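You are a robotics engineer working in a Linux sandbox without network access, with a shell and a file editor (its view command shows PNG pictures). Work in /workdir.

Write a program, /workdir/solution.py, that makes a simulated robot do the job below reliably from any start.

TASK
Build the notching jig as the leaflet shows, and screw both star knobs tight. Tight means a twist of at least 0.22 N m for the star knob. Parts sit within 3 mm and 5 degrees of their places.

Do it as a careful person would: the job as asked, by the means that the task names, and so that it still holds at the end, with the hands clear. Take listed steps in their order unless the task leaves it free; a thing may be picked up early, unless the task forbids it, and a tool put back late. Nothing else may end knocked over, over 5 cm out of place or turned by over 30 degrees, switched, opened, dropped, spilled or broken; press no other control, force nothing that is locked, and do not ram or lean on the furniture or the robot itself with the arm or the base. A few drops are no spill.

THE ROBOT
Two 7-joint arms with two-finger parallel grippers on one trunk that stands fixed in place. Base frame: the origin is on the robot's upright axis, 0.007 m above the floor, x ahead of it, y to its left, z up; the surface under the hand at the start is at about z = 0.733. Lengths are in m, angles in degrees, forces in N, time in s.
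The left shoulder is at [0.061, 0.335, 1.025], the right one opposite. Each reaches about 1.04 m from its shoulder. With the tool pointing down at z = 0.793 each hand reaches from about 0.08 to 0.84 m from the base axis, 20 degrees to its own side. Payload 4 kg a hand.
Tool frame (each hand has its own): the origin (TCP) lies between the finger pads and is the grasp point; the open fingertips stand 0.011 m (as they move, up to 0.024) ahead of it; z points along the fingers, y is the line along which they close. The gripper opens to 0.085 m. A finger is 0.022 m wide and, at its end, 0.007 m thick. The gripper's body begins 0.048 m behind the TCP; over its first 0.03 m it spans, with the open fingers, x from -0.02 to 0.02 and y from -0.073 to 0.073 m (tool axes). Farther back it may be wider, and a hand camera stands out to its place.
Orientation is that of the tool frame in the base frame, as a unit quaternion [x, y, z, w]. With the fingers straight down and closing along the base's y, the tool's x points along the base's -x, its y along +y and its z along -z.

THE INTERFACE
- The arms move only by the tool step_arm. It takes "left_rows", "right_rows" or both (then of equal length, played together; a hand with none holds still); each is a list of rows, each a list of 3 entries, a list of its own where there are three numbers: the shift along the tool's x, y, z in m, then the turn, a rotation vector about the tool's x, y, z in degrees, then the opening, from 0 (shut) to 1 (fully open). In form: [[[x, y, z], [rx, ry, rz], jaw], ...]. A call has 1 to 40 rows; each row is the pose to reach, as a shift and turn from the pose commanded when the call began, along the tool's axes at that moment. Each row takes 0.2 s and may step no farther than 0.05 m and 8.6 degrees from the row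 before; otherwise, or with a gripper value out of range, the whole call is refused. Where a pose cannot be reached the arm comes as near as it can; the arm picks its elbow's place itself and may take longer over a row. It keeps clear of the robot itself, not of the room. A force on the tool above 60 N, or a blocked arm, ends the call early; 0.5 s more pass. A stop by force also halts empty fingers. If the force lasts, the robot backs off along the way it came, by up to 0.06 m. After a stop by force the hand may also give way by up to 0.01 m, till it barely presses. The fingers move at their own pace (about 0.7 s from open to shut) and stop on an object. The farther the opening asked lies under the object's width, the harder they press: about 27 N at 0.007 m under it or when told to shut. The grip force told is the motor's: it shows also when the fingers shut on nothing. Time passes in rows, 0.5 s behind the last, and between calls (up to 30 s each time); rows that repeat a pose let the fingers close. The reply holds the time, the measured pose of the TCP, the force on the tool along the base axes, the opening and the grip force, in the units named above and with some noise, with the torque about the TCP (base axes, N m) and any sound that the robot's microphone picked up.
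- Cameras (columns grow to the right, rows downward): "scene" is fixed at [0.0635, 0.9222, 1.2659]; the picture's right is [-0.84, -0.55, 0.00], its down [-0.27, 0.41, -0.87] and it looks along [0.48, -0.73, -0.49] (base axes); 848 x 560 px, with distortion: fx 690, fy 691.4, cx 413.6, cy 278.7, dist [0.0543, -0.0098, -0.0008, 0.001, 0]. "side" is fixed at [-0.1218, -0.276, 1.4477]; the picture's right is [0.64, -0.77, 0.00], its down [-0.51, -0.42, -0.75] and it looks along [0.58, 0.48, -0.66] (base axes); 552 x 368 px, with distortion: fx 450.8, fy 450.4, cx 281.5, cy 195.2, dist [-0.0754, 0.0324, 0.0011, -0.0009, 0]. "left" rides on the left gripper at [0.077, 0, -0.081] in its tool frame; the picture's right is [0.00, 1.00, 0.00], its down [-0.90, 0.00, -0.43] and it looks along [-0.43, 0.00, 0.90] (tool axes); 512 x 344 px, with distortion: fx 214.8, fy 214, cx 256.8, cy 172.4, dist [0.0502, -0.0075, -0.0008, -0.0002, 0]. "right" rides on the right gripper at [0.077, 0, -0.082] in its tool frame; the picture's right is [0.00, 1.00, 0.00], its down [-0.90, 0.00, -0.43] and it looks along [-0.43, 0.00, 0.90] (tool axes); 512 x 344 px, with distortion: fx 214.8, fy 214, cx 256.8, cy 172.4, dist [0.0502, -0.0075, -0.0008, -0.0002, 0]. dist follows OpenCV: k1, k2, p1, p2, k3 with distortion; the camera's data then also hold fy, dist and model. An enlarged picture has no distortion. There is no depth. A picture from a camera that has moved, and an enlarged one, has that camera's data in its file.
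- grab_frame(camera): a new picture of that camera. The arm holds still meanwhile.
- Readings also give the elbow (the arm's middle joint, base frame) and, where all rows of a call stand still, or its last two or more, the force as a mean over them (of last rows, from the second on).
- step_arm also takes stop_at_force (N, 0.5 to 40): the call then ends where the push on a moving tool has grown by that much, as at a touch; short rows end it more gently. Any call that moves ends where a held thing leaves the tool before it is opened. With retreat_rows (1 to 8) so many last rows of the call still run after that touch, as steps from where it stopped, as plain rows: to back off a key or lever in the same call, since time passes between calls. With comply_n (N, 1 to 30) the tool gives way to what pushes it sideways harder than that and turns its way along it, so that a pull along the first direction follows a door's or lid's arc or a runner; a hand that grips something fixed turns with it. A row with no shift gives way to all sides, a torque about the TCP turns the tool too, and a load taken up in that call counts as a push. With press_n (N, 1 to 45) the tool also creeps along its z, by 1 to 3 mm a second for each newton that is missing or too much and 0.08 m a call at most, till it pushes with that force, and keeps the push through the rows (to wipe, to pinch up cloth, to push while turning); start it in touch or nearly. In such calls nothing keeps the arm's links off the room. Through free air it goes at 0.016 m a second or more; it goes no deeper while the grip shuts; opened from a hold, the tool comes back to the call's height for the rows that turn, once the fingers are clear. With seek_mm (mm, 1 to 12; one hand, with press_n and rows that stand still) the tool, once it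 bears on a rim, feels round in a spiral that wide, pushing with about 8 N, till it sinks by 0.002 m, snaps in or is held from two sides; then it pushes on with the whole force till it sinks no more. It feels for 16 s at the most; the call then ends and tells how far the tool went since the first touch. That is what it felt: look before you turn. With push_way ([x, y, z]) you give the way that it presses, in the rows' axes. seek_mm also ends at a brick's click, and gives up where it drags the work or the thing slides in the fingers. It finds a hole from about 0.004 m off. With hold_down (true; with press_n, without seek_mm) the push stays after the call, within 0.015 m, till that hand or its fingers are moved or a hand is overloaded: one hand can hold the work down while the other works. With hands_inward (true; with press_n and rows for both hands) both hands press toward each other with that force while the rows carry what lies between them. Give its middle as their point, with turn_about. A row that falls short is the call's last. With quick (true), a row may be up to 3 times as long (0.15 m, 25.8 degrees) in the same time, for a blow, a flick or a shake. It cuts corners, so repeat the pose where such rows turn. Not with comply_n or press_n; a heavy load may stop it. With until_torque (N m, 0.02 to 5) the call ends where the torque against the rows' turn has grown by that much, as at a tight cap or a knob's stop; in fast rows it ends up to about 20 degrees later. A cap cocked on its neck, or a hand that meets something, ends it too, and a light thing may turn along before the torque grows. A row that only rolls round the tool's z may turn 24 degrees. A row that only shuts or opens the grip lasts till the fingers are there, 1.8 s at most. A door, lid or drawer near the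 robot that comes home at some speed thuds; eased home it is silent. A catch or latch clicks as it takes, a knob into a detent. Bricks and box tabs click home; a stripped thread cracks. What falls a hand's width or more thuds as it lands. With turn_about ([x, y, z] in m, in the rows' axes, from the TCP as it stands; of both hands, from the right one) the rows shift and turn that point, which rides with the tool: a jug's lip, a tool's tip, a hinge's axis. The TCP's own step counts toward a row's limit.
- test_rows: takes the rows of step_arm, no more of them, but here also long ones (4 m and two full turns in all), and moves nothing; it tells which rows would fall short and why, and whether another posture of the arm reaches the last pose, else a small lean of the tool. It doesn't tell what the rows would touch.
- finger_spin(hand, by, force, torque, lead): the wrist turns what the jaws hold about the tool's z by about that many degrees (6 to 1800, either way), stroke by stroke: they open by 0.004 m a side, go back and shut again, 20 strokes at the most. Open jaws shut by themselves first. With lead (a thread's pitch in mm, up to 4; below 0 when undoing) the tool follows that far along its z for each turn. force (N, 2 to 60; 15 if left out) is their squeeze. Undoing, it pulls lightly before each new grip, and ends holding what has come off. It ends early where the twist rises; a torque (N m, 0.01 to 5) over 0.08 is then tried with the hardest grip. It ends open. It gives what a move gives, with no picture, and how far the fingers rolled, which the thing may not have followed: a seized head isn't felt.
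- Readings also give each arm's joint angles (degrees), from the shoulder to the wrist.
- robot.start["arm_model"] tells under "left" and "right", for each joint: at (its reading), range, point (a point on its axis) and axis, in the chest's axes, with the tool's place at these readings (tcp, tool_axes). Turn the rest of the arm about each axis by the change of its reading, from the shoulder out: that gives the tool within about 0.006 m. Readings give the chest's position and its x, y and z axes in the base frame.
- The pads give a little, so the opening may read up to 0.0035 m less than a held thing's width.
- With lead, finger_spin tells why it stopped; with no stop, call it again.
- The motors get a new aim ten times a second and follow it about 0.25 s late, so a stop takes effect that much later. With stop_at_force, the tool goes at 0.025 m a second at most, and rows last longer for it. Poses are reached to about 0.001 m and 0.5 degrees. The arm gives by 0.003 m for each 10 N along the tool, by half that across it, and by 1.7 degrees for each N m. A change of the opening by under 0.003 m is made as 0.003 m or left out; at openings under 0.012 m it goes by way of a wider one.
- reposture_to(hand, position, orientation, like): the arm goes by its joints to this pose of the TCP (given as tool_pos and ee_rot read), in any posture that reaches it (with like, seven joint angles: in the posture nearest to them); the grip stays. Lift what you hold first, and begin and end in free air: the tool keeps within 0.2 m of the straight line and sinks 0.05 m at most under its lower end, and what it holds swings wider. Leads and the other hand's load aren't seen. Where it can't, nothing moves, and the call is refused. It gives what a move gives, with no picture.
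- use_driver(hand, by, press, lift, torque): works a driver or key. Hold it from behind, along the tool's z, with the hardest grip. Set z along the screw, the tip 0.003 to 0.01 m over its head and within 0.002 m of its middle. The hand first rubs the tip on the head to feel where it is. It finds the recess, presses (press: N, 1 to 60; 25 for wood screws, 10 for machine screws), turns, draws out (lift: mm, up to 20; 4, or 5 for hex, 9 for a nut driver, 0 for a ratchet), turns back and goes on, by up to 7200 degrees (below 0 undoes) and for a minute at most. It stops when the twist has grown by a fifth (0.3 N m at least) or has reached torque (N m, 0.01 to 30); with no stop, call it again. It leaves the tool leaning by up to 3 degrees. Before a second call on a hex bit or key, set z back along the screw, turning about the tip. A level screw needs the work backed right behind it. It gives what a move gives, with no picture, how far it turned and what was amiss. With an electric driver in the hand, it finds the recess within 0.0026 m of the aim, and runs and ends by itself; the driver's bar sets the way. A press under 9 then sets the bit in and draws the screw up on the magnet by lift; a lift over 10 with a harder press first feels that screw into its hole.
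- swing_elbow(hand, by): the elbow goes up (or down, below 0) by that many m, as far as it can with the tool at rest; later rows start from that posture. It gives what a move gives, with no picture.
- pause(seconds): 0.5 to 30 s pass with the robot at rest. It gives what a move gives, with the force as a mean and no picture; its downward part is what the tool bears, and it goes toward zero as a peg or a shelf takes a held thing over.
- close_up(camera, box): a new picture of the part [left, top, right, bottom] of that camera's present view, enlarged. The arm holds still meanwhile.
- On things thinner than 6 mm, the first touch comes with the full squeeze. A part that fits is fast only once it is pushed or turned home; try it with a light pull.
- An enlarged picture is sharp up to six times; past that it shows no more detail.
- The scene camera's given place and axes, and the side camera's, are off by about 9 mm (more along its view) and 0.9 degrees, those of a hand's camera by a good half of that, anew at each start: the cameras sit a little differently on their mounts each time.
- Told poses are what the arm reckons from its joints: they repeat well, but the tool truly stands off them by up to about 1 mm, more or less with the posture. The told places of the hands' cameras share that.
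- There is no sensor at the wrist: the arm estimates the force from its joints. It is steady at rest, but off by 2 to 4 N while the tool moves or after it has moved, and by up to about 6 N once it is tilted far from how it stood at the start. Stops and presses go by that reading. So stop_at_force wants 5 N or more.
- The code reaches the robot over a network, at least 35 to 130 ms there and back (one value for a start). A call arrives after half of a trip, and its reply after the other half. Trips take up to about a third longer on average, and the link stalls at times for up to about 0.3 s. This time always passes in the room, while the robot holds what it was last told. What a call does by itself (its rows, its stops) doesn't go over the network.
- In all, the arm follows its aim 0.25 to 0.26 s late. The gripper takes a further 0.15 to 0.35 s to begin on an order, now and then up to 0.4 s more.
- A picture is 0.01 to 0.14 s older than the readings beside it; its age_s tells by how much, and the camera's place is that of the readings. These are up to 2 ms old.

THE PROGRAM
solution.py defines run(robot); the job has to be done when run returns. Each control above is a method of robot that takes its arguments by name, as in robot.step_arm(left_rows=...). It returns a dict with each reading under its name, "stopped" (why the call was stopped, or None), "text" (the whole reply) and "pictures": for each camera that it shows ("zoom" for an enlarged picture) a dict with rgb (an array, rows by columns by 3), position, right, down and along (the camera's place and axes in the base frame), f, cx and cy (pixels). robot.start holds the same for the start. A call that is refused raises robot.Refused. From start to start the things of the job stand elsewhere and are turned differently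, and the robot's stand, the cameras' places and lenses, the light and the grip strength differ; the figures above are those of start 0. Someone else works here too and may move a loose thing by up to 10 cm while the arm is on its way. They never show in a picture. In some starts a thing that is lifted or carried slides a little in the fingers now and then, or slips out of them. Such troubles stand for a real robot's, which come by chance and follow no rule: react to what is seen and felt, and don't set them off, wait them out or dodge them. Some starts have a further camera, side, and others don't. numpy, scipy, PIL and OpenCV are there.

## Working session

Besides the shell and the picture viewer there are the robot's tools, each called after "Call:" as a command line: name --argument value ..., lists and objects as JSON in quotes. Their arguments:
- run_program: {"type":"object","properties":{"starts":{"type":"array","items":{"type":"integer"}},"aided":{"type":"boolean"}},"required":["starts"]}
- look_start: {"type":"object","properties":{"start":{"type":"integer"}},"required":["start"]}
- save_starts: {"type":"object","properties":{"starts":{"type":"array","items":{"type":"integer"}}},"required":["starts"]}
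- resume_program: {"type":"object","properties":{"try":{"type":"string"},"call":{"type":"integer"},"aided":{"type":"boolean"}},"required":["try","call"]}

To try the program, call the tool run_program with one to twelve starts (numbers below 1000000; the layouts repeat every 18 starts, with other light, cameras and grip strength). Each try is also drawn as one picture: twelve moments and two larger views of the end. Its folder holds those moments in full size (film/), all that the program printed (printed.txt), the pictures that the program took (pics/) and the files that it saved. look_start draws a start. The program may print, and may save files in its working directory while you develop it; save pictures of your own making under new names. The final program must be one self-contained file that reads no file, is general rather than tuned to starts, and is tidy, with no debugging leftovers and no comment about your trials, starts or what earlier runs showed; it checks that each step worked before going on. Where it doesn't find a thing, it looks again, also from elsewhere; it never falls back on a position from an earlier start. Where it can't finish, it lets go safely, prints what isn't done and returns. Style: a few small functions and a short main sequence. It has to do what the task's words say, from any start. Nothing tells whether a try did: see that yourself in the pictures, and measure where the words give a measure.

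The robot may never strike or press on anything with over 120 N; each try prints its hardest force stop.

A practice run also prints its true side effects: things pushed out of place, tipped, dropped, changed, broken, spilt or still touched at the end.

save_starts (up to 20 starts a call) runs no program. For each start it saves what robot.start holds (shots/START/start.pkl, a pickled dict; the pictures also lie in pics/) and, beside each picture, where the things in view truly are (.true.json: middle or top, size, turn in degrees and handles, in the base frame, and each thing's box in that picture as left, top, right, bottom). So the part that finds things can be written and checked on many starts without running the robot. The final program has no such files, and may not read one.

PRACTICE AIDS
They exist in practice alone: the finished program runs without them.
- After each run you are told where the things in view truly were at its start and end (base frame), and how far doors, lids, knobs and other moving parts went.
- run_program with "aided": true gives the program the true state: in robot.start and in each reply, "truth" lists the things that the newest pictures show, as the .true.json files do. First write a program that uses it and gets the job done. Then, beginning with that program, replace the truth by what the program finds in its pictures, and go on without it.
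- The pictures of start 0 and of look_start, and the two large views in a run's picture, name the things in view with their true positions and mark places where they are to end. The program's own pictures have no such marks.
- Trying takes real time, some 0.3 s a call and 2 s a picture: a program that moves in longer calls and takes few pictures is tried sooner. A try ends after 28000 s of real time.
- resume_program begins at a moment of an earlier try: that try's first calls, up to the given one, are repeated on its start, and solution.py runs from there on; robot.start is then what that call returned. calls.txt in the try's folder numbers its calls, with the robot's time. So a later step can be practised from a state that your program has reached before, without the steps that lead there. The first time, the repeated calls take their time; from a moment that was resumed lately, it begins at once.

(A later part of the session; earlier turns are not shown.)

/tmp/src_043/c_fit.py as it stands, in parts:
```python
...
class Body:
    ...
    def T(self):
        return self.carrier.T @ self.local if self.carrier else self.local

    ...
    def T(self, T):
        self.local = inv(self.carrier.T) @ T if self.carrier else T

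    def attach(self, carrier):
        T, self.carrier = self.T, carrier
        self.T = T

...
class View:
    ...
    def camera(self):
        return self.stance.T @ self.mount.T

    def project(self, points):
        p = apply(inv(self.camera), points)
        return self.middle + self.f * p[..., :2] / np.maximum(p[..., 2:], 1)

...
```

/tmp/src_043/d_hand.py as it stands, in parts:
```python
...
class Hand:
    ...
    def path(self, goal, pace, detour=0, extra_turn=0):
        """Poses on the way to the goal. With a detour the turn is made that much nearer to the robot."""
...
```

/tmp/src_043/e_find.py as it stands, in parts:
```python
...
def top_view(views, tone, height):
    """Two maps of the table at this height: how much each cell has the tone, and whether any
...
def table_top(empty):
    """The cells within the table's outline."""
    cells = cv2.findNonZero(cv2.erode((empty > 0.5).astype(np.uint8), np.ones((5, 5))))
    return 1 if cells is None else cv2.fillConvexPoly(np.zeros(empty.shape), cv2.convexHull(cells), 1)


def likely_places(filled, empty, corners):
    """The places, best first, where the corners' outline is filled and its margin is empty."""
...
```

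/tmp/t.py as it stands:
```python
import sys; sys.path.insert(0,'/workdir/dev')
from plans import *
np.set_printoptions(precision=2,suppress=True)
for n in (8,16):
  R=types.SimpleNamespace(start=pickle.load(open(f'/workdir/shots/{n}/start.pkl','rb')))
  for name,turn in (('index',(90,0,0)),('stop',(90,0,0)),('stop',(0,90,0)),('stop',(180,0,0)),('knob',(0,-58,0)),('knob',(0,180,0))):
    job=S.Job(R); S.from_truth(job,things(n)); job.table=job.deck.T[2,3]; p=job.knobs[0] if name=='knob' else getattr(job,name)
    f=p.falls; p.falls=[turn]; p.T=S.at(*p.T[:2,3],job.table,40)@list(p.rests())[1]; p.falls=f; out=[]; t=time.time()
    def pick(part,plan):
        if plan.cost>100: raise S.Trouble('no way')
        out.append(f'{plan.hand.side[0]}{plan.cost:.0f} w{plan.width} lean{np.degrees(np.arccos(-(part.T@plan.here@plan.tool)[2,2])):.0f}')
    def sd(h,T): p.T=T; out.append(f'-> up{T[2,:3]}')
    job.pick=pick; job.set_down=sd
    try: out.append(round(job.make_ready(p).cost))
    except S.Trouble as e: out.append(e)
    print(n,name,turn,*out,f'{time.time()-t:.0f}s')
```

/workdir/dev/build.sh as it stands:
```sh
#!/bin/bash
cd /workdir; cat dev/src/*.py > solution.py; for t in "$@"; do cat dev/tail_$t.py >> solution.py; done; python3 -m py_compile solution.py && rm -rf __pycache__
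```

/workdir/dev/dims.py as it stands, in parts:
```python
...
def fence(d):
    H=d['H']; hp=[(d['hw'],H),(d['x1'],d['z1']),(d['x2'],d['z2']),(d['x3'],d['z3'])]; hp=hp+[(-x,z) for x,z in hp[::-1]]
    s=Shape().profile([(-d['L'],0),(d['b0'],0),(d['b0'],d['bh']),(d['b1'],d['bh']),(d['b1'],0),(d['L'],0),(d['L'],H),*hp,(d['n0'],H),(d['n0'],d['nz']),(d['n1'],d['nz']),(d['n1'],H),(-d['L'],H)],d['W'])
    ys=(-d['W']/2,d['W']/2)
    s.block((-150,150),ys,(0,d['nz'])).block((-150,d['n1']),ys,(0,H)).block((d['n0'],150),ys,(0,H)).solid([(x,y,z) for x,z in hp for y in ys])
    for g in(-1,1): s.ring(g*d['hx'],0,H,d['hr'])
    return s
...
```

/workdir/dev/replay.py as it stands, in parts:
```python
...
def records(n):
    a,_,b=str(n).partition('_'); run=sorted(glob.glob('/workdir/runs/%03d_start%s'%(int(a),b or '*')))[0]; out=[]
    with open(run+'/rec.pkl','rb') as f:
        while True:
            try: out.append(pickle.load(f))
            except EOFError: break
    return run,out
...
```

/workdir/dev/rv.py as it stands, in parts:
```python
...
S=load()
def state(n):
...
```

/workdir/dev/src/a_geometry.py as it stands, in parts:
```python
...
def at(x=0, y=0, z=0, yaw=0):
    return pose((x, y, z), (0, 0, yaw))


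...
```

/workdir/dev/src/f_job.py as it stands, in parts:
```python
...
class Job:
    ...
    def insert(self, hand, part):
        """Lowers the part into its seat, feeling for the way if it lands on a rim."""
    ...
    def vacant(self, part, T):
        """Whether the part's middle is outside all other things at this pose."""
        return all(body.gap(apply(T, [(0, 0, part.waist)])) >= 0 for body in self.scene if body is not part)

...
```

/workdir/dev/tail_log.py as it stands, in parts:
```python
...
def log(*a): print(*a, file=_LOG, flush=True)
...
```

```bash
cd /workdir && dev/build.sh log && tail -5 solution.py && ls -d */ | head -30; cat dev/calls.sh; cat dev/pc.py
```

```text
def _tried_closely(self, part, views, guesses):
    o = _tc(self, part, views, guesses)
    if o: log('  CLOSELY', part.name, len(o), *[f'{q:.2f}{T[:3, 3].round()}{T[2, :3]}' for q, T in sorted(o, key=FIRST, reverse=True)[:1]])
    return o
Job.tried_closely = _tried_closely
dev/
pics/
runs/
shots/
start0/
#!/bin/bash
# calls.sh RUN_START a b: the log between two calls
a=${1%%_*}; f=/workdir/runs/$(printf %03d $a)_start${1##*_}/log.txt
awk -v a=$2 -v b=$3 '/^   #/{n=substr($1,2)+0} n>=a&&n<=b' $f | grep -v "^PLAN" | sed -E "s/ t=[0-9.]+//; s/stopped in row ([0-9]+) \((left|right) hand\): /STOP\1 /; s/the force on the tool changed.*/force/; s/ Tz [-0-9.]+//; s/ +/ /g; s/\[ /[/g; s/ \]/]/g; s/ 0\.[0-9]s / /; s/'//g" | cut -c1-${4:-190}
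# pc.py RUN_START call... : pictures of these calls -> pics/a.png
import sys,pickle,glob
from PIL import Image,ImageDraw
a,_,b=sys.argv[1].partition('_'); run=sorted(glob.glob('runs/%03d_start%s'%(int(a),b or '*')))[0]
f=open(run+'/rec.pkl','rb'); want=[int(x) for x in sys.argv[2:]]; ims={}
n=0
try:
    while n<=max(want):
        r=pickle.load(f)
        if n in want:
            p=r[2].get('pictures',{})
            for k in p: ims[n]=Image.fromarray(p[k]['rgb'])
        n+=1
except EOFError: pass
w,h,cols=512,346,3
im=Image.new('RGB',(w*cols,h*((len(ims)+cols-1)//cols)))
for i,(n,a) in enumerate(ims.items()):
    a=a.resize((w,int(a.size[1]*w/a.size[0])),Image.LANCZOS); ImageDraw.Draw(a).text((3,3),str(n),fill='yellow'); im.paste(a,((i%cols)*w,(i//cols)*h))
im.save('pics/a.png')
```

Call:
run_program --starts '[110,95,71,72,73,76]'

```text
start 110: the program ran to its end; ended at 1063 s after 559 calls; force stops 0; side effects: none; picture: runs/045_start110/film.png
truly, at the start (base frame, m): jig deck middle [0.635, 0.183, 0.779], turned -147.0 degrees; low bridge middle [0.634, 0.541, 0.762], turned -166.0 degrees; dark index block middle [0.475, -0.192, 0.752], turned 6.0 degrees; notched fence middle [0.658, 0.407, 0.774], turned 1.0 degrees; stop block middle [0.664, -0.136, 0.767], turned -137.0 degrees; washer middle [0.794, -0.001, 0.768], turned -97.0 degrees; washer middle [0.788, -0.055, 0.768], turned -97.0 degrees; star knob middle [0.602, -0.008, 0.755], turned 164.0 degrees; star knob middle [0.503, -0.128, 0.755], turned 83.0 degrees
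truly, at the end (base frame, m): jig deck middle [0.597, 0.169, 0.779], turned -150.0 degrees; low bridge middle [0.562, 0.229, 0.782], turned -150.0 degrees; dark index block middle [0.577, 0.101, 0.766], turned 30.0 degrees; notched fence middle [0.627, 0.119, 0.794], turned -149.0 degrees; stop block middle [0.685, 0.154, 0.791], turned -60.0 degrees; washer middle [0.52, 0.055, 0.806], turned -44.0 degrees; washer middle [0.735, 0.182, 0.806], turned -42.0 degrees; star knob middle [0.518, 0.055, 0.82], turned -143.0 degrees; star knob middle [0.733, 0.182, 0.82], turned -144.0 degrees; dark wedge middle [0.467, 0.65, 0.787], turned -85.0 degrees; dark wedge middle [0.462, 0.71, 0.787], turned -85.0 degrees; wedge holder middle [0.464, 0.68, 0.758], turned -85.0 degrees
0.4 TW 0.57; TW 0.5; -0.8 The jig is built and both star knobs are tight.

start 95: the program ran to its end; ended at 1165 s after 593 calls; force stops 0; side effects: none; picture: runs/045_start95/film.png
truly, at the start (base frame, m): jig deck middle [0.673, 0.183, 0.776], turned -105.0 degrees; low bridge middle [0.618, 0.527, 0.759], turned -162.0 degrees; dark index block middle [0.537, -0.044, 0.749], turned 24.0 degrees; notched fence middle [0.669, 0.392, 0.771], turned 3.0 degrees; stop block middle [0.564, -0.223, 0.764], turned -139.0 degrees; washer middle [0.774, -0.047, 0.765], turned -97.0 degrees; washer middle [0.767, -0.1, 0.765], turned -97.0 degrees; star knob middle [0.48, 0.261, 0.752], turned -19.0 degrees; star knob middle [0.549, -0.137, 0.752], turned -81.0 degrees
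truly, at the end (base frame, m): jig deck middle [0.635, 0.166, 0.776], turned -106.0 degrees; low bridge middle [0.568, 0.186, 0.779], turned 74.0 degrees; dark index block middle [0.667, 0.103, 0.763], turned 74.0 degrees; notched fence middle [0.691, 0.149, 0.791], turned -107.0 degrees; stop block middle [0.71, 0.214, 0.788], turned -17.0 degrees; washer middle [0.656, 0.029, 0.803], turned -31.0 degrees; washer middle [0.727, 0.269, 0.803], turned -3.0 degrees; star knob middle [0.657, 0.031, 0.817], turned 40.0 degrees; star knob middle [0.727, 0.271, 0.817], turned 40.0 degrees; dark wedge middle [0.506, 0.63, 0.784], turned -84.0 degrees; dark wedge middle [0.5, 0.69, 0.784], turned -84.0 degrees; wedge holder middle [0.503, 0.66, 0.755], turned -84.0 degrees
0.2 TW 0.36; @ 347 Trouble: the star knob is not where it was expected
TW 0.68; 0.4 The jig is built and both star knobs are tight.

start 71: the program ran to its end; ended at 1185 s after 604 calls; force stops 0; side effects: none; picture: runs/045_start71/film.png
truly, at the start (base frame, m): jig deck middle [0.379, 0.261, 0.786], turned 101.0 degrees; low bridge middle [0.412, 0.566, 0.769], turned -171.0 degrees; dark index block middle [0.61, 0.188, 0.759], turned 33.0 degrees; notched fence middle [0.463, 0.482, 0.781], turned 2.0 degrees; stop block middle [0.405, -0.094, 0.774], turned 79.0 degrees; washer middle [0.595, -0.005, 0.775], turned -100.0 degrees; washer middle [0.585, -0.058, 0.775], turned -100.0 degrees; star knob middle [0.354, 0.042, 0.762], turned -131.0 degrees; star knob middle [0.43, 0.0, 0.762], turned 140.0 degrees; washer holder middle [0.586, -0.056, 0.764], turned -100.0 degrees; leaflet middle [0.759, 0.407, 0.882], turned -82.0 degrees
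truly, at the end (base frame, m): jig deck middle [0.378, 0.262, 0.786], turned 101.0 degrees; low bridge middle [0.447, 0.274, 0.789], turned -79.0 degrees; dark index block middle [0.321, 0.304, 0.773], turned 100.0 degrees; notched fence middle [0.322, 0.251, 0.801], turned 101.0 degrees; stop block middle [0.335, 0.185, 0.798], turned -169.0 degrees; washer middle [0.299, 0.374, 0.813], turned -75.0 degrees; washer middle [0.344, 0.129, 0.813], turned -31.0 degrees; star knob middle [0.3, 0.375, 0.827], turned 40.0 degrees; star knob middle [0.344, 0.127, 0.827], turned -103.0 degrees; dark wedge middle [0.308, 0.69, 0.794], turned -84.0 degrees; dark wedge middle [0.302, 0.75, 0.794], turned -84.0 degrees; wedge holder middle [0.305, 0.72, 0.765], turned -84.0 degrees
SLID fence 6; 0.4 SLID washer 3; TW 0.4; TW 0.48; @ 500 Trouble: the bridge slipped out of the fingers
0.9 The jig is built and both star knobs are tight.

start 72: the program ran to its end; ended at 1060 s after 540 calls; force stops 0; side effects: none; picture: runs/045_start72/film.png
truly, at the start (base frame, m): jig deck middle [0.354, 0.213, 0.781], turned 75.0 degrees; low bridge middle [0.515, 0.539, 0.763], turned -180.0 degrees; dark index block middle [0.508, 0.151, 0.753], turned -172.0 degrees; notched fence middle [0.496, 0.426, 0.775], turned 6.0 degrees; stop block middle [0.562, 0.303, 0.768], turned -140.0 degrees; washer middle [0.553, -0.045, 0.77], turned -109.0 degrees; washer middle [0.535, -0.096, 0.77], turned -109.0 degrees; star knob middle [0.372, -0.166, 0.757], turned -116.0 degrees; star knob middle [0.555, 0.103, 0.757], turned -34.0 degrees; washer holder middle [0.536, -0.094, 0.759], turned -109.0 degrees; dark wedge middle [0.394, 0.671, 0.788], turned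 -96.0 degrees; dark wedge middle [0.4, 0.731, 0.788], turned -96.0 degrees; wedge holder middle [0.397, 0.701, 0.759], turned -96.0 degrees
truly, at the end (base frame, m): jig deck middle [0.358, 0.216, 0.781], turned 73.0 degrees; low bridge middle [0.425, 0.196, 0.783], turned 73.0 degrees; dark index block middle [0.327, 0.279, 0.767], turned 73.0 degrees; notched fence middle [0.303, 0.233, 0.795], turned 73.0 degrees; stop block middle [0.283, 0.167, 0.792], turned 163.0 degrees; washer middle [0.267, 0.113, 0.808], turned -69.0 degrees; washer middle [0.337, 0.352, 0.808], turned 53.0 degrees; star knob middle [0.339, 0.352, 0.822], turned 4.0 degrees; star knob middle [0.267, 0.114, 0.822], turned 77.0 degrees; dark wedge middle [0.394, 0.671, 0.788], turned -96.0 degrees; dark wedge middle [0.4, 0.731, 0.788], turned -96.0 degrees; wedge holder middle [0.397, 0.701, 0.759], turned -96.0 degrees
-0.1 TW 0.61; TW 0.55; 0.8 The jig is built and both star knobs are tight.

start 73: the program ran to its end; ended at 1076 s after 535 calls; force stops 0; side effects: none; picture: runs/045_start73/film.png
truly, at the start (base frame, m): jig deck middle [0.45, 0.132, 0.776], turned -179.0 degrees; low bridge middle [0.5, 0.368, 0.758], turned -11.0 degrees; dark index block middle [0.343, -0.231, 0.748], turned 113.0 degrees; notched fence middle [0.45, 0.288, 0.77], turned -9.0 degrees; stop block middle [0.541, 0.001, 0.763], turned 167.0 degrees; washer middle [0.637, -0.132, 0.765], turned -121.0 degrees; washer middle [0.609, -0.178, 0.765], turned -121.0 degrees; star knob middle [0.342, -0.078, 0.752], turned 60.0 degrees; star knob middle [0.468, -0.044, 0.752], turned -131.0 degrees; washer holder middle [0.61, -0.176, 0.754], turned -121.0 degrees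; leaflet middle [0.828, 0.007, 0.872], turned -99.0 degrees
truly, at the end (base frame, m): jig deck middle [0.448, 0.133, 0.776], turned -180.0 degrees; low bridge middle [0.448, 0.202, 0.778], turned 0.0 degrees; dark index block middle [0.397, 0.084, 0.762], turned 0.0 degrees; notched fence middle [0.449, 0.074, 0.79], turned -180.0 degrees; stop block middle [0.516, 0.075, 0.787], turned 91.0 degrees; washer middle [0.324, 0.073, 0.803], turned -134.0 degrees; washer middle [0.573, 0.076, 0.803], turned -144.0 degrees; star knob middle [0.323, 0.075, 0.817], turned 116.0 degrees; star knob middle [0.575, 0.075, 0.817], turned -26.0 degrees; dark wedge middle [0.399, 0.551, 0.783], turned -91.0 degrees; dark wedge middle [0.4, 0.611, 0.783], turned -91.0 degrees; wedge holder middle [0.4, 0.581, 0.754], turned -91.0 degrees
SLID fence 2; 0.9 TW 0.42; TW 0.61; 0.5 The jig is built and both star knobs are tight.

start 76: the program ran to its end; ended at 1055 s after 522 calls; force stops 0; side effects: none; picture: runs/045_start76/film.png
truly, at the start (base frame, m): jig deck middle [0.475, 0.055, 0.774], turned -90.0 degrees; low bridge middle [0.607, 0.413, 0.757], turned 175.0 degrees; dark index block middle [0.424, -0.177, 0.747], turned -87.0 degrees; notched fence middle [0.506, 0.258, 0.769], turned 179.0 degrees; stop block middle [0.333, -0.029, 0.762], turned -69.0 degrees; washer middle [0.507, -0.187, 0.763], turned -92.0 degrees; washer middle [0.505, -0.241, 0.763], turned -92.0 degrees; star knob middle [0.336, -0.239, 0.75], turned -128.0 degrees; star knob middle [0.619, -0.332, 0.75], turned 76.0 degrees; washer holder middle [0.505, -0.239, 0.752], turned -92.0 degrees; leaflet middle [0.775, -0.057, 0.87], turned -74.0 degrees
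truly, at the end (base frame, m): jig deck middle [0.475, 0.054, 0.774], turned -91.0 degrees; low bridge middle [0.405, 0.055, 0.777], turned 89.0 degrees; dark index block middle [0.523, 0.002, 0.761], turned -91.0 degrees; notched fence middle [0.533, 0.054, 0.789], turned -90.0 degrees; stop block middle [0.534, 0.122, 0.786], turned 0.0 degrees; washer middle [0.535, 0.179, 0.801], turned -140.0 degrees; washer middle [0.532, -0.071, 0.801], turned -19.0 degrees; star knob middle [0.533, -0.072, 0.815], turned -17.0 degrees; star knob middle [0.533, 0.178, 0.815], turned -159.0 degrees; dark wedge middle [0.38, 0.515, 0.782], turned -90.0 degrees; dark wedge middle [0.38, 0.575, 0.782], turned -90.0 degrees; wedge holder middle [0.38, 0.545, 0.753], turned -90.0 degrees; washer holder middle [0.505, -0.239, 0.752], turned -92.0 degrees
0.1 TW 0.43; TW 0.58; 0.6 The jig is built and both star knobs are tight.
```

```bash
cd /workdir && dev/calls.sh 45_95 343 375 150 | grep -v "^ #" ; for s in 58 29 26 56 59; do echo "== $s"; grep -n "TRUTH\|CLOSELY\|tried washer\|TROUBLE" runs/044_start$s/log.txt | awk '/TRUTH/{n=NR} {a[NR]=$0} END{for(i=n-1;i<=NR&&i<n+11;i++)print a[i]}' | cut -c1-170; done
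```

```text
 fit [star knob] 1 r4 q=0.96 [0.63 -0.04 -0.03 0.01 0. -0.69] @ [478.37 261.84 739.78] -91.41
 fit [star knob] 1 r2 q=0.00 [0.06 0.62 -0. 0. -0. 0.99] @ [478.99 261.76 739.78] -90.42
TROUBLE the star knob is not where it was expected 347
RECOVER [] call 347
TAKE_STOCK [] call 351
SURVEY [] call 351
 tried leaflet 1 0.63[966. 261. 740.][0. -0. 1.]
SEARCH [leaflet] call 368
 tried leaflet 3 0.63[966. 261. 740.][0. -0. 1.] 0.63[966. 261. 740.][0. -0. 1.]
 tried star knob 1 0.00[482. 264. 740.][-0. 0. 1.]
SEARCH [star knob] call 368
 tried star knob 81 0.85[456. 331. 740.][0. 0. 1.] 0.85[456. 332. 740.][-0. 0. 1.]
MOUNT [star knob] call 368
 plan 0.65 left [-0. 0. -28.62 0. 0. 90.] 0.0
PICK [star knob] call 368
 fit [star knob] 1 r4 q=0.98 [0.83 -0.08 -0.03 0. -0. 0.56] @ [455.95 330.59 739.83] -93.6
 fit [star knob] 1 r2 q=0.93 [-0.29 -0.05 -0.06 0.01 0. -0.29] @ [455.92 330.88 739.77] -93.9
 fit [star knob] 1 r2 q=0.91 [-2.34 -0.19 -0.01 0.01 -0.01 -0.53] @ [455.88 333.22 739.76] -94.17
== 58
257:  TRUTH washer [0.507, -0.187, 0.769] yaw -92.0 tilt 0 [0.767, 0.77]
258:  TRUTH washer [0.53, 0.123, 0.799] yaw -71.0 tilt 180 [0.797, 0.8]
259:TROUBLE DROP 203
280:  tried washer 3 0.62[ 506. -242.  768.][-0. -0.  1.] 0.51[ 507. -238.  768.][-0. -0.  1.]
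282:  tried washer 11 0.62[ 506. -242.  768.][-0. -0.  1.] 0.51[ 507. -238.  768.][-0. -0.  1.]
283:  tried washer 7 0.48[531. 174. 807.][0. 0. 1.] 0.36[401. -85. 765.][ 0. -0.  1.]
287:  tried washer 3 0.14[ 505. -242.  768.][-0. -0.  1.] 0.12[ 505. -238.  768.][-0. -0.  1.]
288:  CLOSELY washer 3 0.17[ 505. -242.  768.][-0. -0.  1.]
289:  tried washer 18 0.26[ 510. -241.  768.][0.48 0.14 0.87] 0.23[ 501. -243.  770.][ 0.51 -0.17  0.84]
290:  CLOSELY washer 18 0.26[ 510. -241.  768.][0.48 0.14 0.87]
294:  tried washer 1 0.23[529. 173. 807.][0. 0. 1.]
295:  CLOSELY washer 1 0.24[529. 173. 807.][0. 0. 1.]
== 29
389:  TRUTH washer [0.55, -0.052, 0.761] yaw -92.0 tilt 0 [0.76, 0.763]
390:  TRUTH washer [0.398, 0.024, 0.747] yaw -179.0 tilt 66 [0.733, 0.761]
391:TROUBLE DROP 301
421:  CLOSELY star knob 8 0.76[425. -68. 736.][-0. -0.  1.]
423:  CLOSELY star knob 48 0.74[424. -69. 737.][-0.04  0.02  1.  ]
433:  CLOSELY star knob 8 0.76[294.   4. 736.][ 0. -0.  1.]
435:  CLOSELY star knob 48 0.80[295.   5. 735.][ 0.03 -0.03  1.  ]
436:  tried washer 3 0.48[ 550. -101.  760.][-0.  0.  1.] 0.42[ 551. -107.  760.][-0.  0.  1.]
438:  tried washer 11 0.63[600. 784. 737.][0. 0. 1.] 0.63[600. 784. 737.][0. 0. 1.]
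439:  tried washer 5 0.49[359.  60. 798.][-0. -0.  1.] 0.34[494.  48. 756.][0. 0. 1.]
444:  tried washer 2 0.13[602. 781. 737.][ 0. -0.  1.] 0.13[602. 781. 737.][ 0. -0.  1.]
445:  CLOSELY washer 2 0.13[602. 781. 737.][ 0. -0.  1.]
== 26
392:  TRUTH washer [0.526, -0.034, 0.758] yaw 1.0 tilt 45 [0.745, 0.771]
393:  TRUTH washer [0.543, -0.129, 0.774] yaw -51.0 tilt 0 [0.772, 0.775]
394:TROUBLE DROP 322
412:  tried washer 2 0.52[510. -89. 772.][ 0. -0.  1.] 0.26[ 573. -167.  772.][ 0. -0.  1.]
414:  tried washer 10 0.52[510. -89. 772.][ 0. -0.  1.] 0.51[646. 744. 747.][ 0. -0.  1.]
415:  tried washer 9 0.45[555.  60. 809.][0. 0. 1.] 0.37[531. 196. 767.][-0.  0.  1.]
419:  tried washer 1 0.14[509. -89. 772.][ 0. -0.  1.]
420:  CLOSELY washer 1 0.15[509. -89. 772.][ 0. -0.  1.]
421:  tried washer 6 0.28[507. -87. 768.][-0.02 -0.74  0.68] 0.28[514. -87. 772.][0.45 0.02 0.89]
422:  CLOSELY washer 6 0.29[507. -87. 768.][-0.02 -0.74  0.68]
426:  tried washer 2 0.16[647. 742. 747.][-0.  0.  1.] 0.15[647. 742. 747.][-0.  0.  1.]
427:  CLOSELY washer 2 0.16[647. 742. 747.][-0.  0.  1.]
== 56
140:  TRUTH washer [0.794, -0.001, 0.768] yaw -97.0 tilt 0 [0.767, 0.77]
141:  TRUTH washer [0.775, 0.141, 0.744] yaw -34.0 tilt 0 [0.743, 0.746]
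142:TROUBLE DROP 113
160:  tried washer 3 0.49[792. -56. 766.][-0.  0.  1.] 0.35[ 785. -104.  766.][-0.  0.  1.]
162:  tried washer 11 0.74[774. 141. 742.][ 0. -0.  1.] 0.73[774. 141. 742.][ 0. -0.  1.]
163:  tried washer 9 0.50[772. 202. 804.][-0.  0.  1.] 0.31[585. 238. 762.][-0.  0.  1.]
168:  tried washer 2 0.83[776. 139. 742.][-0. -0.  1.] 0.82[776. 139. 742.][-0. -0.  1.]
169:  CLOSELY washer 2 0.84[776. 139. 742.][-0. -0.  1.]
170:  tried washer 5 0.92[795.  -0. 766.][-0.  0.  1.] 0.92[795.  -0. 766.][-0.  0.  1.]
274:TROUBLE the washer cannot be brought to its place 267
288:  tried washer 5 0.93[795.  -0. 766.][-0.  0.  1.] 0.93[795.  -0. 766.][-0.  0.  1.]
392:TROUBLE the washer cannot be brought to its place 412
== 59
140:  TRUTH washer [0.774, -0.047, 0.775] yaw -97.0 tilt 0 [0.773, 0.776]
141:  TRUTH washer [0.754, 0.107, 0.751] yaw -9.0 tilt 0 [0.749, 0.752]
142:TROUBLE DROP 112
165:  tried washer 3 0.43[ 767. -106.  773.][-0.  0.  1.] 0.34[770. -98. 773.][-0.  0.  1.]
167:  tried washer 11 0.44[566.  64. 749.][0. 0. 1.] 0.43[566.  64. 749.][0. 0. 1.]
168:  tried washer 11 0.45[760. 283. 811.][-0.  0.  1.] 0.40[639. 339. 769.][-0. -0.  1.]
173:  tried washer 1 0.22[760. 281. 811.][-0.  0.  1.]
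174:  CLOSELY washer 1 0.25[760. 281. 811.][-0.  0.  1.]
175:  tried washer 6 0.24[761. 281. 809.][-0.18  0.05  0.98] 0.24[758. 281. 813.][ 0.1  -0.35  0.93]
176:  CLOSELY washer 6 0.30[761. 281. 809.][-0.18  0.05  0.98]
179:  tried washer 4 0.11[568.  64. 749.][0. 0. 1.] 0.10[568.  64. 749.][0. 0. 1.]
180:  CLOSELY washer 4 0.13[568.  68. 769.][-0. -0.  1.]
```

```bash
cd /workdir && cat dev/rv.py; cat dev/replay.py; cat dev/ready.py
```

```text
"""rv.py: views of a recorded run with its calibrated mounts (cached), using the current src."""
import sys; sys.path.insert(0,'/workdir/dev')
from replay import *
import vis, cv2, itertools, time
np.set_printoptions(precision=2,suppress=True,linewidth=200)
S=load()
def state(n):
    run,recs=records(n); f='/tmp/state_%s.pkl'%n
    if not os.path.exists(f):
        O=load(run+'/solution.py'); R=Fake(recs); cwd=os.getcwd(); os.chdir('/tmp/rp')
        job=O.Job(R); job.recover(); job.take_stock(); os.chdir(cwd)
        pickle.dump(dict(table=job.table,mounts=[h.mount.T for h in job.hands],parts=[p.T for p in (job.deck,job.holder,job.leaflet,*job.steps)]),open(f,'wb'))
    st=pickle.load(open(f,'rb')); job=S.Job(Fake(recs)); job.table=st['table']; job.calibrated=True
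    for h,m in zip(job.hands,st['mounts']): h.mount.T=m
    for p,T in zip((job.deck,job.holder,job.leaflet,*job.steps),st['parts']): p.T=T
    def view(i):
        name,kw,r=recs[i]; h=job.hands[kw['camera']=='right']; p=r['pictures']['zoom']
        w=[x[2] for x in recs[:i+1] if h.side+'_gripper_width' in x[2]][-1][h.side+'_gripper_width']*1000
        return S.View(p,S.Body(S.camera_pose(p)@np.linalg.inv(h.told_mount),S.gripper_shape(w)),h.mount)
    return job,recs,view
"""Replays a recorded run offline with that run's own solution.py, and captures the state at each fit."""
import pickle, glob, os, sys, types, copy, numpy as np
def records(n):
    a,_,b=str(n).partition('_'); run=sorted(glob.glob('/workdir/runs/%03d_start%s'%(int(a),b or '*')))[0]; out=[]
    with open(run+'/rec.pkl','rb') as f:
        while True:
            try: out.append(pickle.load(f))
            except EOFError: break
    return run,out
def load(path=None):
    S=types.ModuleType('S')
    src=open(path).read() if path else ''.join(open(f).read() for f in sorted(glob.glob('/workdir/dev/src/*.py')))
    cwd=os.getcwd(); os.makedirs('/tmp/rp',exist_ok=True); os.chdir('/tmp/rp'); exec(compile(src,path or 'src','exec'),S.__dict__); os.chdir(cwd)
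    return S
class Done(BaseException): pass
class Fake:
    class Refused(Exception): pass
    def __init__(s,recs): s.recs=recs; s.start=recs[0][2]; s.i=0
    def __getattr__(s,name):
        def call(**kw):
            s.i+=1
            if s.i>=len(s.recs): raise Done()
            assert s.recs[s.i][0]==name,(s.i,name,s.recs[s.i][0])
            return s.recs[s.i][2]
        return call
def fits(n,upto=None):
    run,recs=records(n); recs=recs[:upto]; S=load(run+'/solution.py'); R=Fake(recs); out=[]; f=S.fit
    def g(views,parts,free,reach,scene=(),**k):
        bodies={*parts,*scene,*free,*[v.stance for v in views],*[v.mount for v in views]}
        e=dict(call=R.i,views=list(views),parts=parts,free=free,reach=reach,scene=scene,before={b:b.T for b in bodies})
        e['q']=f(views,parts,free,reach,scene,**k); e['after']={b:b.T for b in bodies}; out.append(e); return e['q']
    S.fit=g; cwd=os.getcwd(); os.chdir('/tmp/rp')
    try: S.run(R)
    except Done: pass
    os.chdir(cwd)
    return S,recs,out
def restore(e,k='before'):
    for b,T in e[k].items(): b.carrier=None; b.T=T
"""ready.py name count: offline make_ready on random fallen poses"""
import sys; sys.path.insert(0,'/workdir/dev')
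from plans import *
def case(k):
    rng=np.random.default_rng(k); n=k%18
    R=types.SimpleNamespace(start=pickle.load(open(f'/workdir/shots/{n}/start.pkl','rb'))); job=S.Job(R); S.from_truth(job,things(n)); job.table=job.deck.T[2,3]; out=[]; t=time.time()
    for p in job.steps:
        if p.name.startswith(sys.argv[1]): break
        p.T=p.home; p.attach(p.base)
    a,b=p.T[:3,3],p.home[:3,3]; rests=list(p.rests())
    for _ in range(1000):
        x,y,_=a+rng.uniform()*(b-a)+rng.normal(0,20,3); i=rng.integers(len(rests)); yaw=rng.uniform(0,360)
        if p.long: yaw=S.bearing(p.T[:,0])+rng.normal(0,30)
        on=job.deck.gap([(x,y,job.table+14)])<-3
        T=S.at(x,y,job.table+20*on,yaw)@rests[i]
        if x>235 and job.crowding(S.apply(S.at(z=0.3)@T,p.shape.edges[::3,:3]),p)<100: break
    p.T=T
    job.pick=lambda part,plan: out.append(f'R{plan.hand.side[0]}{plan.cost:.0f}')
    job.set_down=lambda hand,T: setattr(p,'T',T)
    def stub(*a,**k): pass
    job.take_turn=job.rise_clear=job.park=job.survey=job.find=stub; job.touch=lambda h,T: out.append('DRAG'+h.side[0])
    for h in job.hands: h.press=stub
    def po(part):
        c,lift,m,tk,tool,place=min((job.plan_passing(part,*h) for h in (job.hands,job.hands[::-1])),key=S.FIRST)
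        if lift.cost>100: return job.drag(part)
        out.append(f'PASS{c:.0f}'); part.T=place
    job.pass_over=po
    try: r=job.make_ready(p); out.append(f'ok{r.cost:.0f}')
    except S.Trouble as e: out.append('FAIL '+str(e)[:12])
    return f'{k}:({x:.0f},{y:.0f}){"D"*int(on)} r{i} '+' '.join(out)+f' {time.time()-t:.0f}s'
if __name__=='__main__':
    with Pool(2) as P: print(' | '.join(P.map(case,range(int(sys.argv[2])) if len(sys.argv)==3 else [int(a) for a in sys.argv[3:]],1)))
```

```bash
cd /workdir && sed -n 470,505p dev/src/f_job.py && cat > dev/wfind.py <<'E'
import sys; sys.path.insert(0,'/workdir/dev')
from rv import *
from PIL import Image
CASES={'44_58':(203,(530,123,799)),'44_29':(301,(398,24,747)),'44_26':(322,(526,-34,758)),'44_59':(112,(754,107,751))}
def surveys(n,after):
    run,_=records(n) if 0 else (glob.glob('/workdir/runs/%03d_start%s'%(int(n.split('_')[0]),n.split('_')[1]))[0],0)
    return [int(l.split()[-1]) for l in open(run+'/log.txt') if l.startswith('SURVEY') and int(l.split()[-1])>=after]
def setup(n):
    job,recs,view=state(n); job.fence.T=job.fence.home; job.fence.attach(job.deck)
    out=[]
    for s in surveys(n,CASES[n][0])[:2]:
        idx=[i for i in range(s+1,s+30) if i<len(recs) and recs[i][0]=='close_up'][:8]; out.append([view(i) for i in idx])
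    return job,out
if __name__=='__main__':
    rows=[]
    for n,(c,p) in CASES.items():
        job,sv=setup(n); w=job.washers[0]; w.T=None
        row=[]
        for views in sv:
            near=sorted(views,key=lambda v:np.linalg.norm(v.camera[:3,3]-p))[:4]
            for v in near:
                x,y=v.project(np.array([p],float))[0]; im=Image.fromarray(v.rgb.clip(0,255).astype(np.uint8)).crop((x-48,y-48,x+48,y+48)).resize((192,192),Image.LANCZOS); row.append(np.array(im))
            level=job.table
            toned,empty=S.top_view(views,w.tone,level+2); toned=toned*S.table_top(empty); filled=.2*(1-empty)+.8*toned*(1-empty/2)
            pl=[T for T in S.likely_places(filled,empty,w.outline) if job.vacant(w,T@S.at(z=level))]
            print(n,views[0].rgb.shape,[(k,T[:2,3]) for k,T in enumerate(pl) if np.linalg.norm(T[:2,3]-p[:2])<20],len(pl),[tuple(T[:2,3].astype(int).tolist()) for T in pl[:6]])
        rows.append(np.hstack(row))
    Image.fromarray(np.vstack(rows)).save('/workdir/pics/a.png')
E
python3 dev/wfind.py
```

```text
            gap = min(cdist(apply(T, points), arm).min(), cdist(links, arm).min() - 50, cdist(links[:, :2], arm[:, :2]).min())
            options.append((cost + max(220 - gap, 0) ** 2 / 1000 + 100 * (gap < 120), T))
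        options = sorted(options, key=FIRST)[:40]
        return min(((cost + self.crowding(apply(T, points), self.deck), T) for cost, T in options), key=FIRST, default=(np.inf, None))

    def plan_tightening(self, knob):
        """Its cost, the hand that turns the knob with its hold, and the helping hand with its pose."""
        plans, (tool, width, _) = [], next(knob.holds([0]))
        place = knob.T if knob.mounted else knob.home @ at(z=knob.entry)
        for hand, helper in (self.hands, self.hands[::-1]):
            cost, turn = self.best_turn(hand, knob, place, tool, width)
            extra, prop = self.prop(helper, hand.links(place @ tool)) if cost < 100 else (0, None)
            plans.append((cost + extra, hand, at(1.3) @ tool, width, turn, helper, prop))
        return min(plans, key=FIRST)

    def draw_near(self, *knobs):
        """Slides the deck a little, by its fence, if the stud for a knob is out of easy reach."""
        deck, start, options = self.deck, self.deck.T, []
        for shift in (np.zeros(3), *circle(0, 0, 0, 44, 16)):
            deck.T = at(*shift) @ start
            cost = max(self.plan_tightening(knob)[0] for knob in knobs)
            if cost < 6 and not options:
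                return
            points = apply(deck.T, deck.shape.edges[::10, :3])
            options.append((cost + self.crowding(points, deck, *[part for part in self.steps if part.mounted]), shift))
        deck.T, shift = start, at(*min(options, key=FIRST)[1])
        hand = self.grasp(self.fence, self.plan(self.fence, shift @ self.fence.T, self.fence.holds(LEANS)))
        hand.move(shift @ hand.T, 3)
        deck.T = shift @ start
        self.let_go(hand)
        self.rise_clear(hand)
        self.measure(hand.look(None), deck, 6)

    def tighten(self, knob):
        """One hand presses the deck down while the other screws the knob home."""
        if self.plan_tightening(knob)[0] > 100:
44_58 (346, 512, 3) [] 23 [(712, 644), (872, 30), (902, -34), (848, 58), (758, 640), (908, -48)]
44_58 (346, 512, 3) [] 9 [(710, 644), (924, -126), (892, -100), (924, -234), (940, 28), (934, -70)]
44_29 (346, 512, 3) [] 4 [(876, 240), (888, 64), (850, 244), (600, 780)]
44_29 (346, 512, 3) [] 13 [(860, 180), (872, 40), (870, 162), (886, 192), (900, -14), (878, 228)]
44_26 (346, 512, 3) [] 4 [(644, 744), (554, 192), (498, 188), (270, 160)]
44_26 (346, 512, 3) [(0, array([524., -38.]))] 5 [(524, -38), (270, 158), (556, 192), (488, 186), (290, 662)]
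44_59 (346, 512, 3) [(32, array([756., 106.]))] 37 [(870, 456), (888, 58), (570, 70), (638, 332), (914, 462), (1014, 60)]
44_59 (346, 512, 3) [(24, array([756., 106.]))] 31 [(870, 456), (890, 56), (640, 334), (568, 68), (1036, 468), (1008, 60)]
```

View /workdir/pics/a.png

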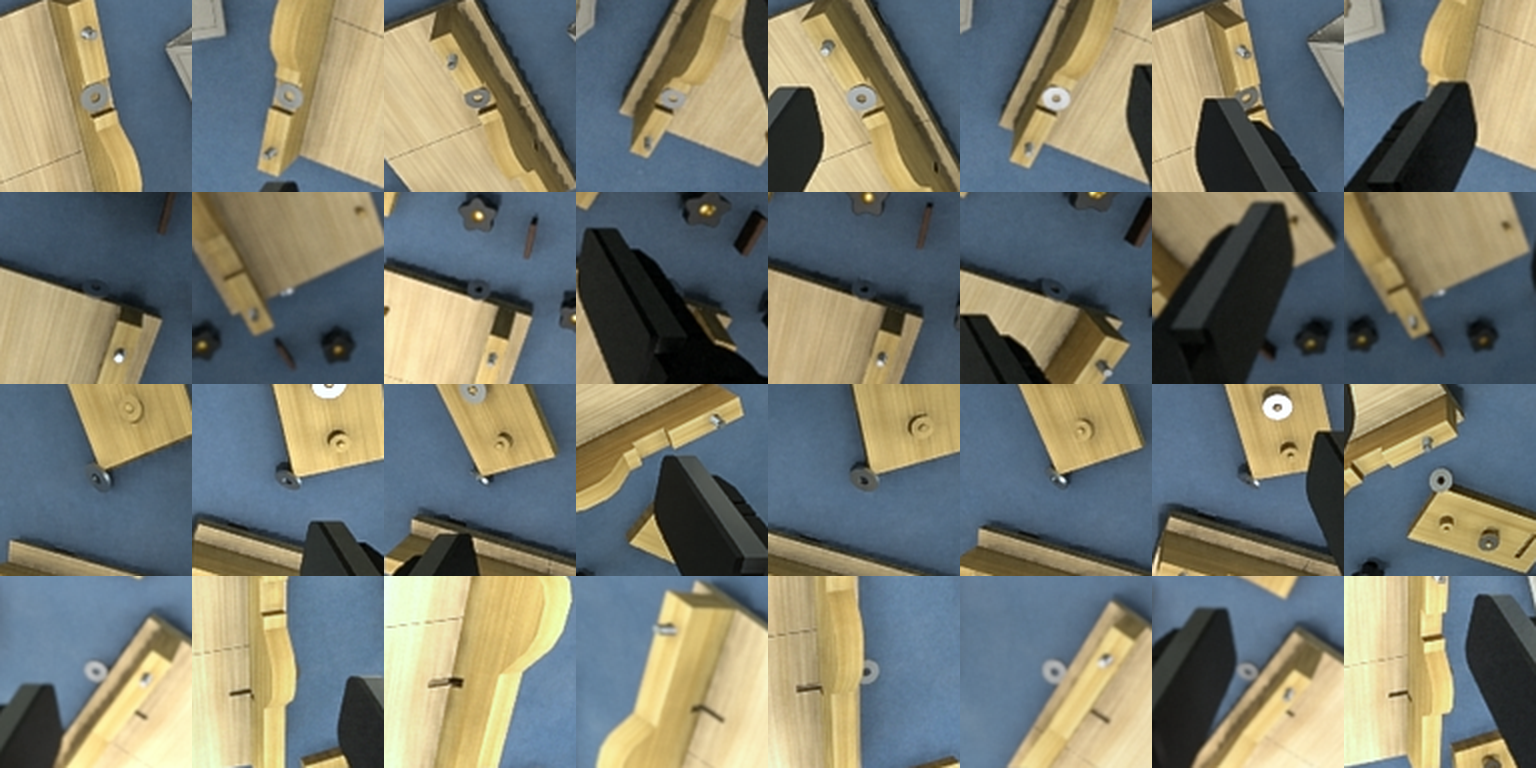

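```bash
cd /workdir && for f in runs/0{23,24,32,37,42,43,45}_start*/log.txt; do awk -v f=$(basename $(dirname $f)) '/^PICK/{p=$NF; ph="PICK"} /^(PRESENT|INSERT|SET_DOWN|START_THREAD)/{ph=$1; pc=$NF} /^   #/{last=$0} /TROUBLE.*(slipped|slid off)/{print f, $3, ph, "pick+" $NF-p, "phase+" $NF-pc, substr(last, index(last,"step"), 60)}' $f; done 2>/dev/null
```

```text
023_start14 index PRESENT pick+13 phase+1 step l 9r [-159.47 -126.97    0.13] [  0.1   0.2 -14.3]  -> 
024_start23 bridge PICK pick+15 phase+22 step l 13r [  -0.23    0.02 -108.07] [ 0. -0. -0.]  -> [618.
024_start25 fence PRESENT pick+14 phase+1 step l 16r [-44.11  92.79   0.62] [ -0.1  -0.5 110. ]  -> [4
024_start25 bridge PRESENT pick+9 phase+1 step l 13r [-94.72 289.56  18.72] [ 5.3  0.3 28.8]  -> [388.
024_start26 bridge PRESENT pick+10 phase+1 step l 14r [ -3.16 334.73  -0.41] [ -0.3  -0.2 -16.9]  -> [4
024_start26 bridge PICK pick+12 phase+48 step l 13r [   0.53    0.4  -108.46] [-0.  0. -0.]  -> [475.
032_start42 fence PICK pick+10 phase+17 step l 13r [   0.03    0.43 -108.21] [ 0.  0. -0.]  -> [367.
037_start43 fence PICK pick+11 phase+18 step l 13r [  -0.19    0.4  -108.18] [ 0.  0. -0.]  -> [433.
037_start46 fence PICK pick+10 phase+16 step l 13r [ -37.57    0.28 -101.46] [-0. -0. -0.]  -> [323.
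037_start52 stop PRESENT pick+12 phase+1 step l 16r [-332.04  -35.52    0.61] [   0.1    0.3 -111.3] 
042_start51 bridge PICK pick+8 phase+15 step l 13r [ -18.66   -0.41 -106.62] [ 0. -0.  0.]  -> [472.
042_start53 index PRESENT pick+10 phase+1 step l 13r [-250.21  177.     43.04] [-12.2  -0.3 -67.4]  ->
042_start60 bridge PICK pick+15 phase+22 step l 13r [ -18.86   -0.39 -106.4 ] [-0.  0. -0.]  -> [457.
042_start70 bridge PICK pick+10 phase+16 step l 13r [ 53.44  -0.3  -93.89] [0. 0. 0.]  -> [868.5 402.
043_start58 washer PRESENT pick+12 phase+1 step l 15r [-256.01 -264.57   -0.29] [-0.2 -0.1 42.2]  -> [5
043_start58 washer PRESENT pick+10 phase+1 step r 16r [ -99.66 -289.38  -17.23] [ 16.9   0.2 -96.7]  ->
045_start71 bridge PICK pick+12 phase+19 step l 13r [  -0.41    0.13 -108.06] [-0. -0. -0.]  -> [412.
```

```bash
cd /workdir && cp -r dev/src /tmp/src_045 && cat dev/margins.py dev/ed.py; ls runs/*/rec.pkl | wc -l; df -h /workdir | tail -1
```

```text
"""margins.py RUN_START...: first survey: share of the true index/knob against the best false ones (with how deep they sit in others)"""
import sys,json; sys.path.insert(0,'/workdir/dev')
from rv import *
from multiprocessing import Pool
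def one(n):
    job,recs,view=state(n); V=[view(i) for i in [i for i,r in enumerate(recs) if r[0]=='close_up'][:8]]
    truth={}
    for f in glob.glob('/workdir/shots/%d/pics/*.true.json'%(int(n.split('_')[1])%18)):
        d=json.load(open(f))
        for t in (d if isinstance(d,list) else d['things']): truth.setdefault(t['name'],set()).add(tuple(np.round(t['centre'][:2],3)))
    p=job.index; p.T=None; tp=1000*np.array(list(truth['dark index block']))[0]
    o=sorted(job.tried(p,V,list(job.guesses(p,V))),key=S.FIRST,reverse=True)
    def inside(T):
        P=S.apply(T,p.shape.edges[:,:3]); return np.mean(np.min([b.shape.distance(S.apply(np.linalg.inv(b.T),P)) for b in job.scene if b is not p],axis=0)<-1.5)
    near=lambda T: np.linalg.norm(S.apply(T,(0,0,9))[:2]-tp)<15
    t=[q for q,T in o if near(T) and T[2,2]>.9][:1]; w=[q for q,T in o if near(T) and T[2,2]<.9][:1]
    f=[(q,T) for q,T in o if not near(T)]
    return f"{n} true {np.round(t,2)} rest {np.round(w,2)} false "+' '.join(f'{q:.2f}{T[:2,3].round()}{inside(T):.1f}' for q,T in f[:3] if q>.55)
if __name__=='__main__':
    with Pool(2) as P:
        for s in P.imap(one,sys.argv[1:]): print(s,flush=True)
def sub(f,a,b):
    import glob
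    f=glob.glob('/workdir/dev/src/'+f+'_*.py')[0] if len(f)==1 else f
    s=open(f).read(); assert s.count(a)==1,(f,a,s.count(a)); open(f,'w').write(s.replace(a,b))
def cut(f,a,b,new):
    import glob
    f=glob.glob('/workdir/dev/src/'+f+'_*.py')[0]; s=open(f).read(); i=s.index(a); j=s.index(b,i); open(f,'w').write(s[:i]+new+s[j:])
149
/dev/vda        252G   18G   64G  22% /
```

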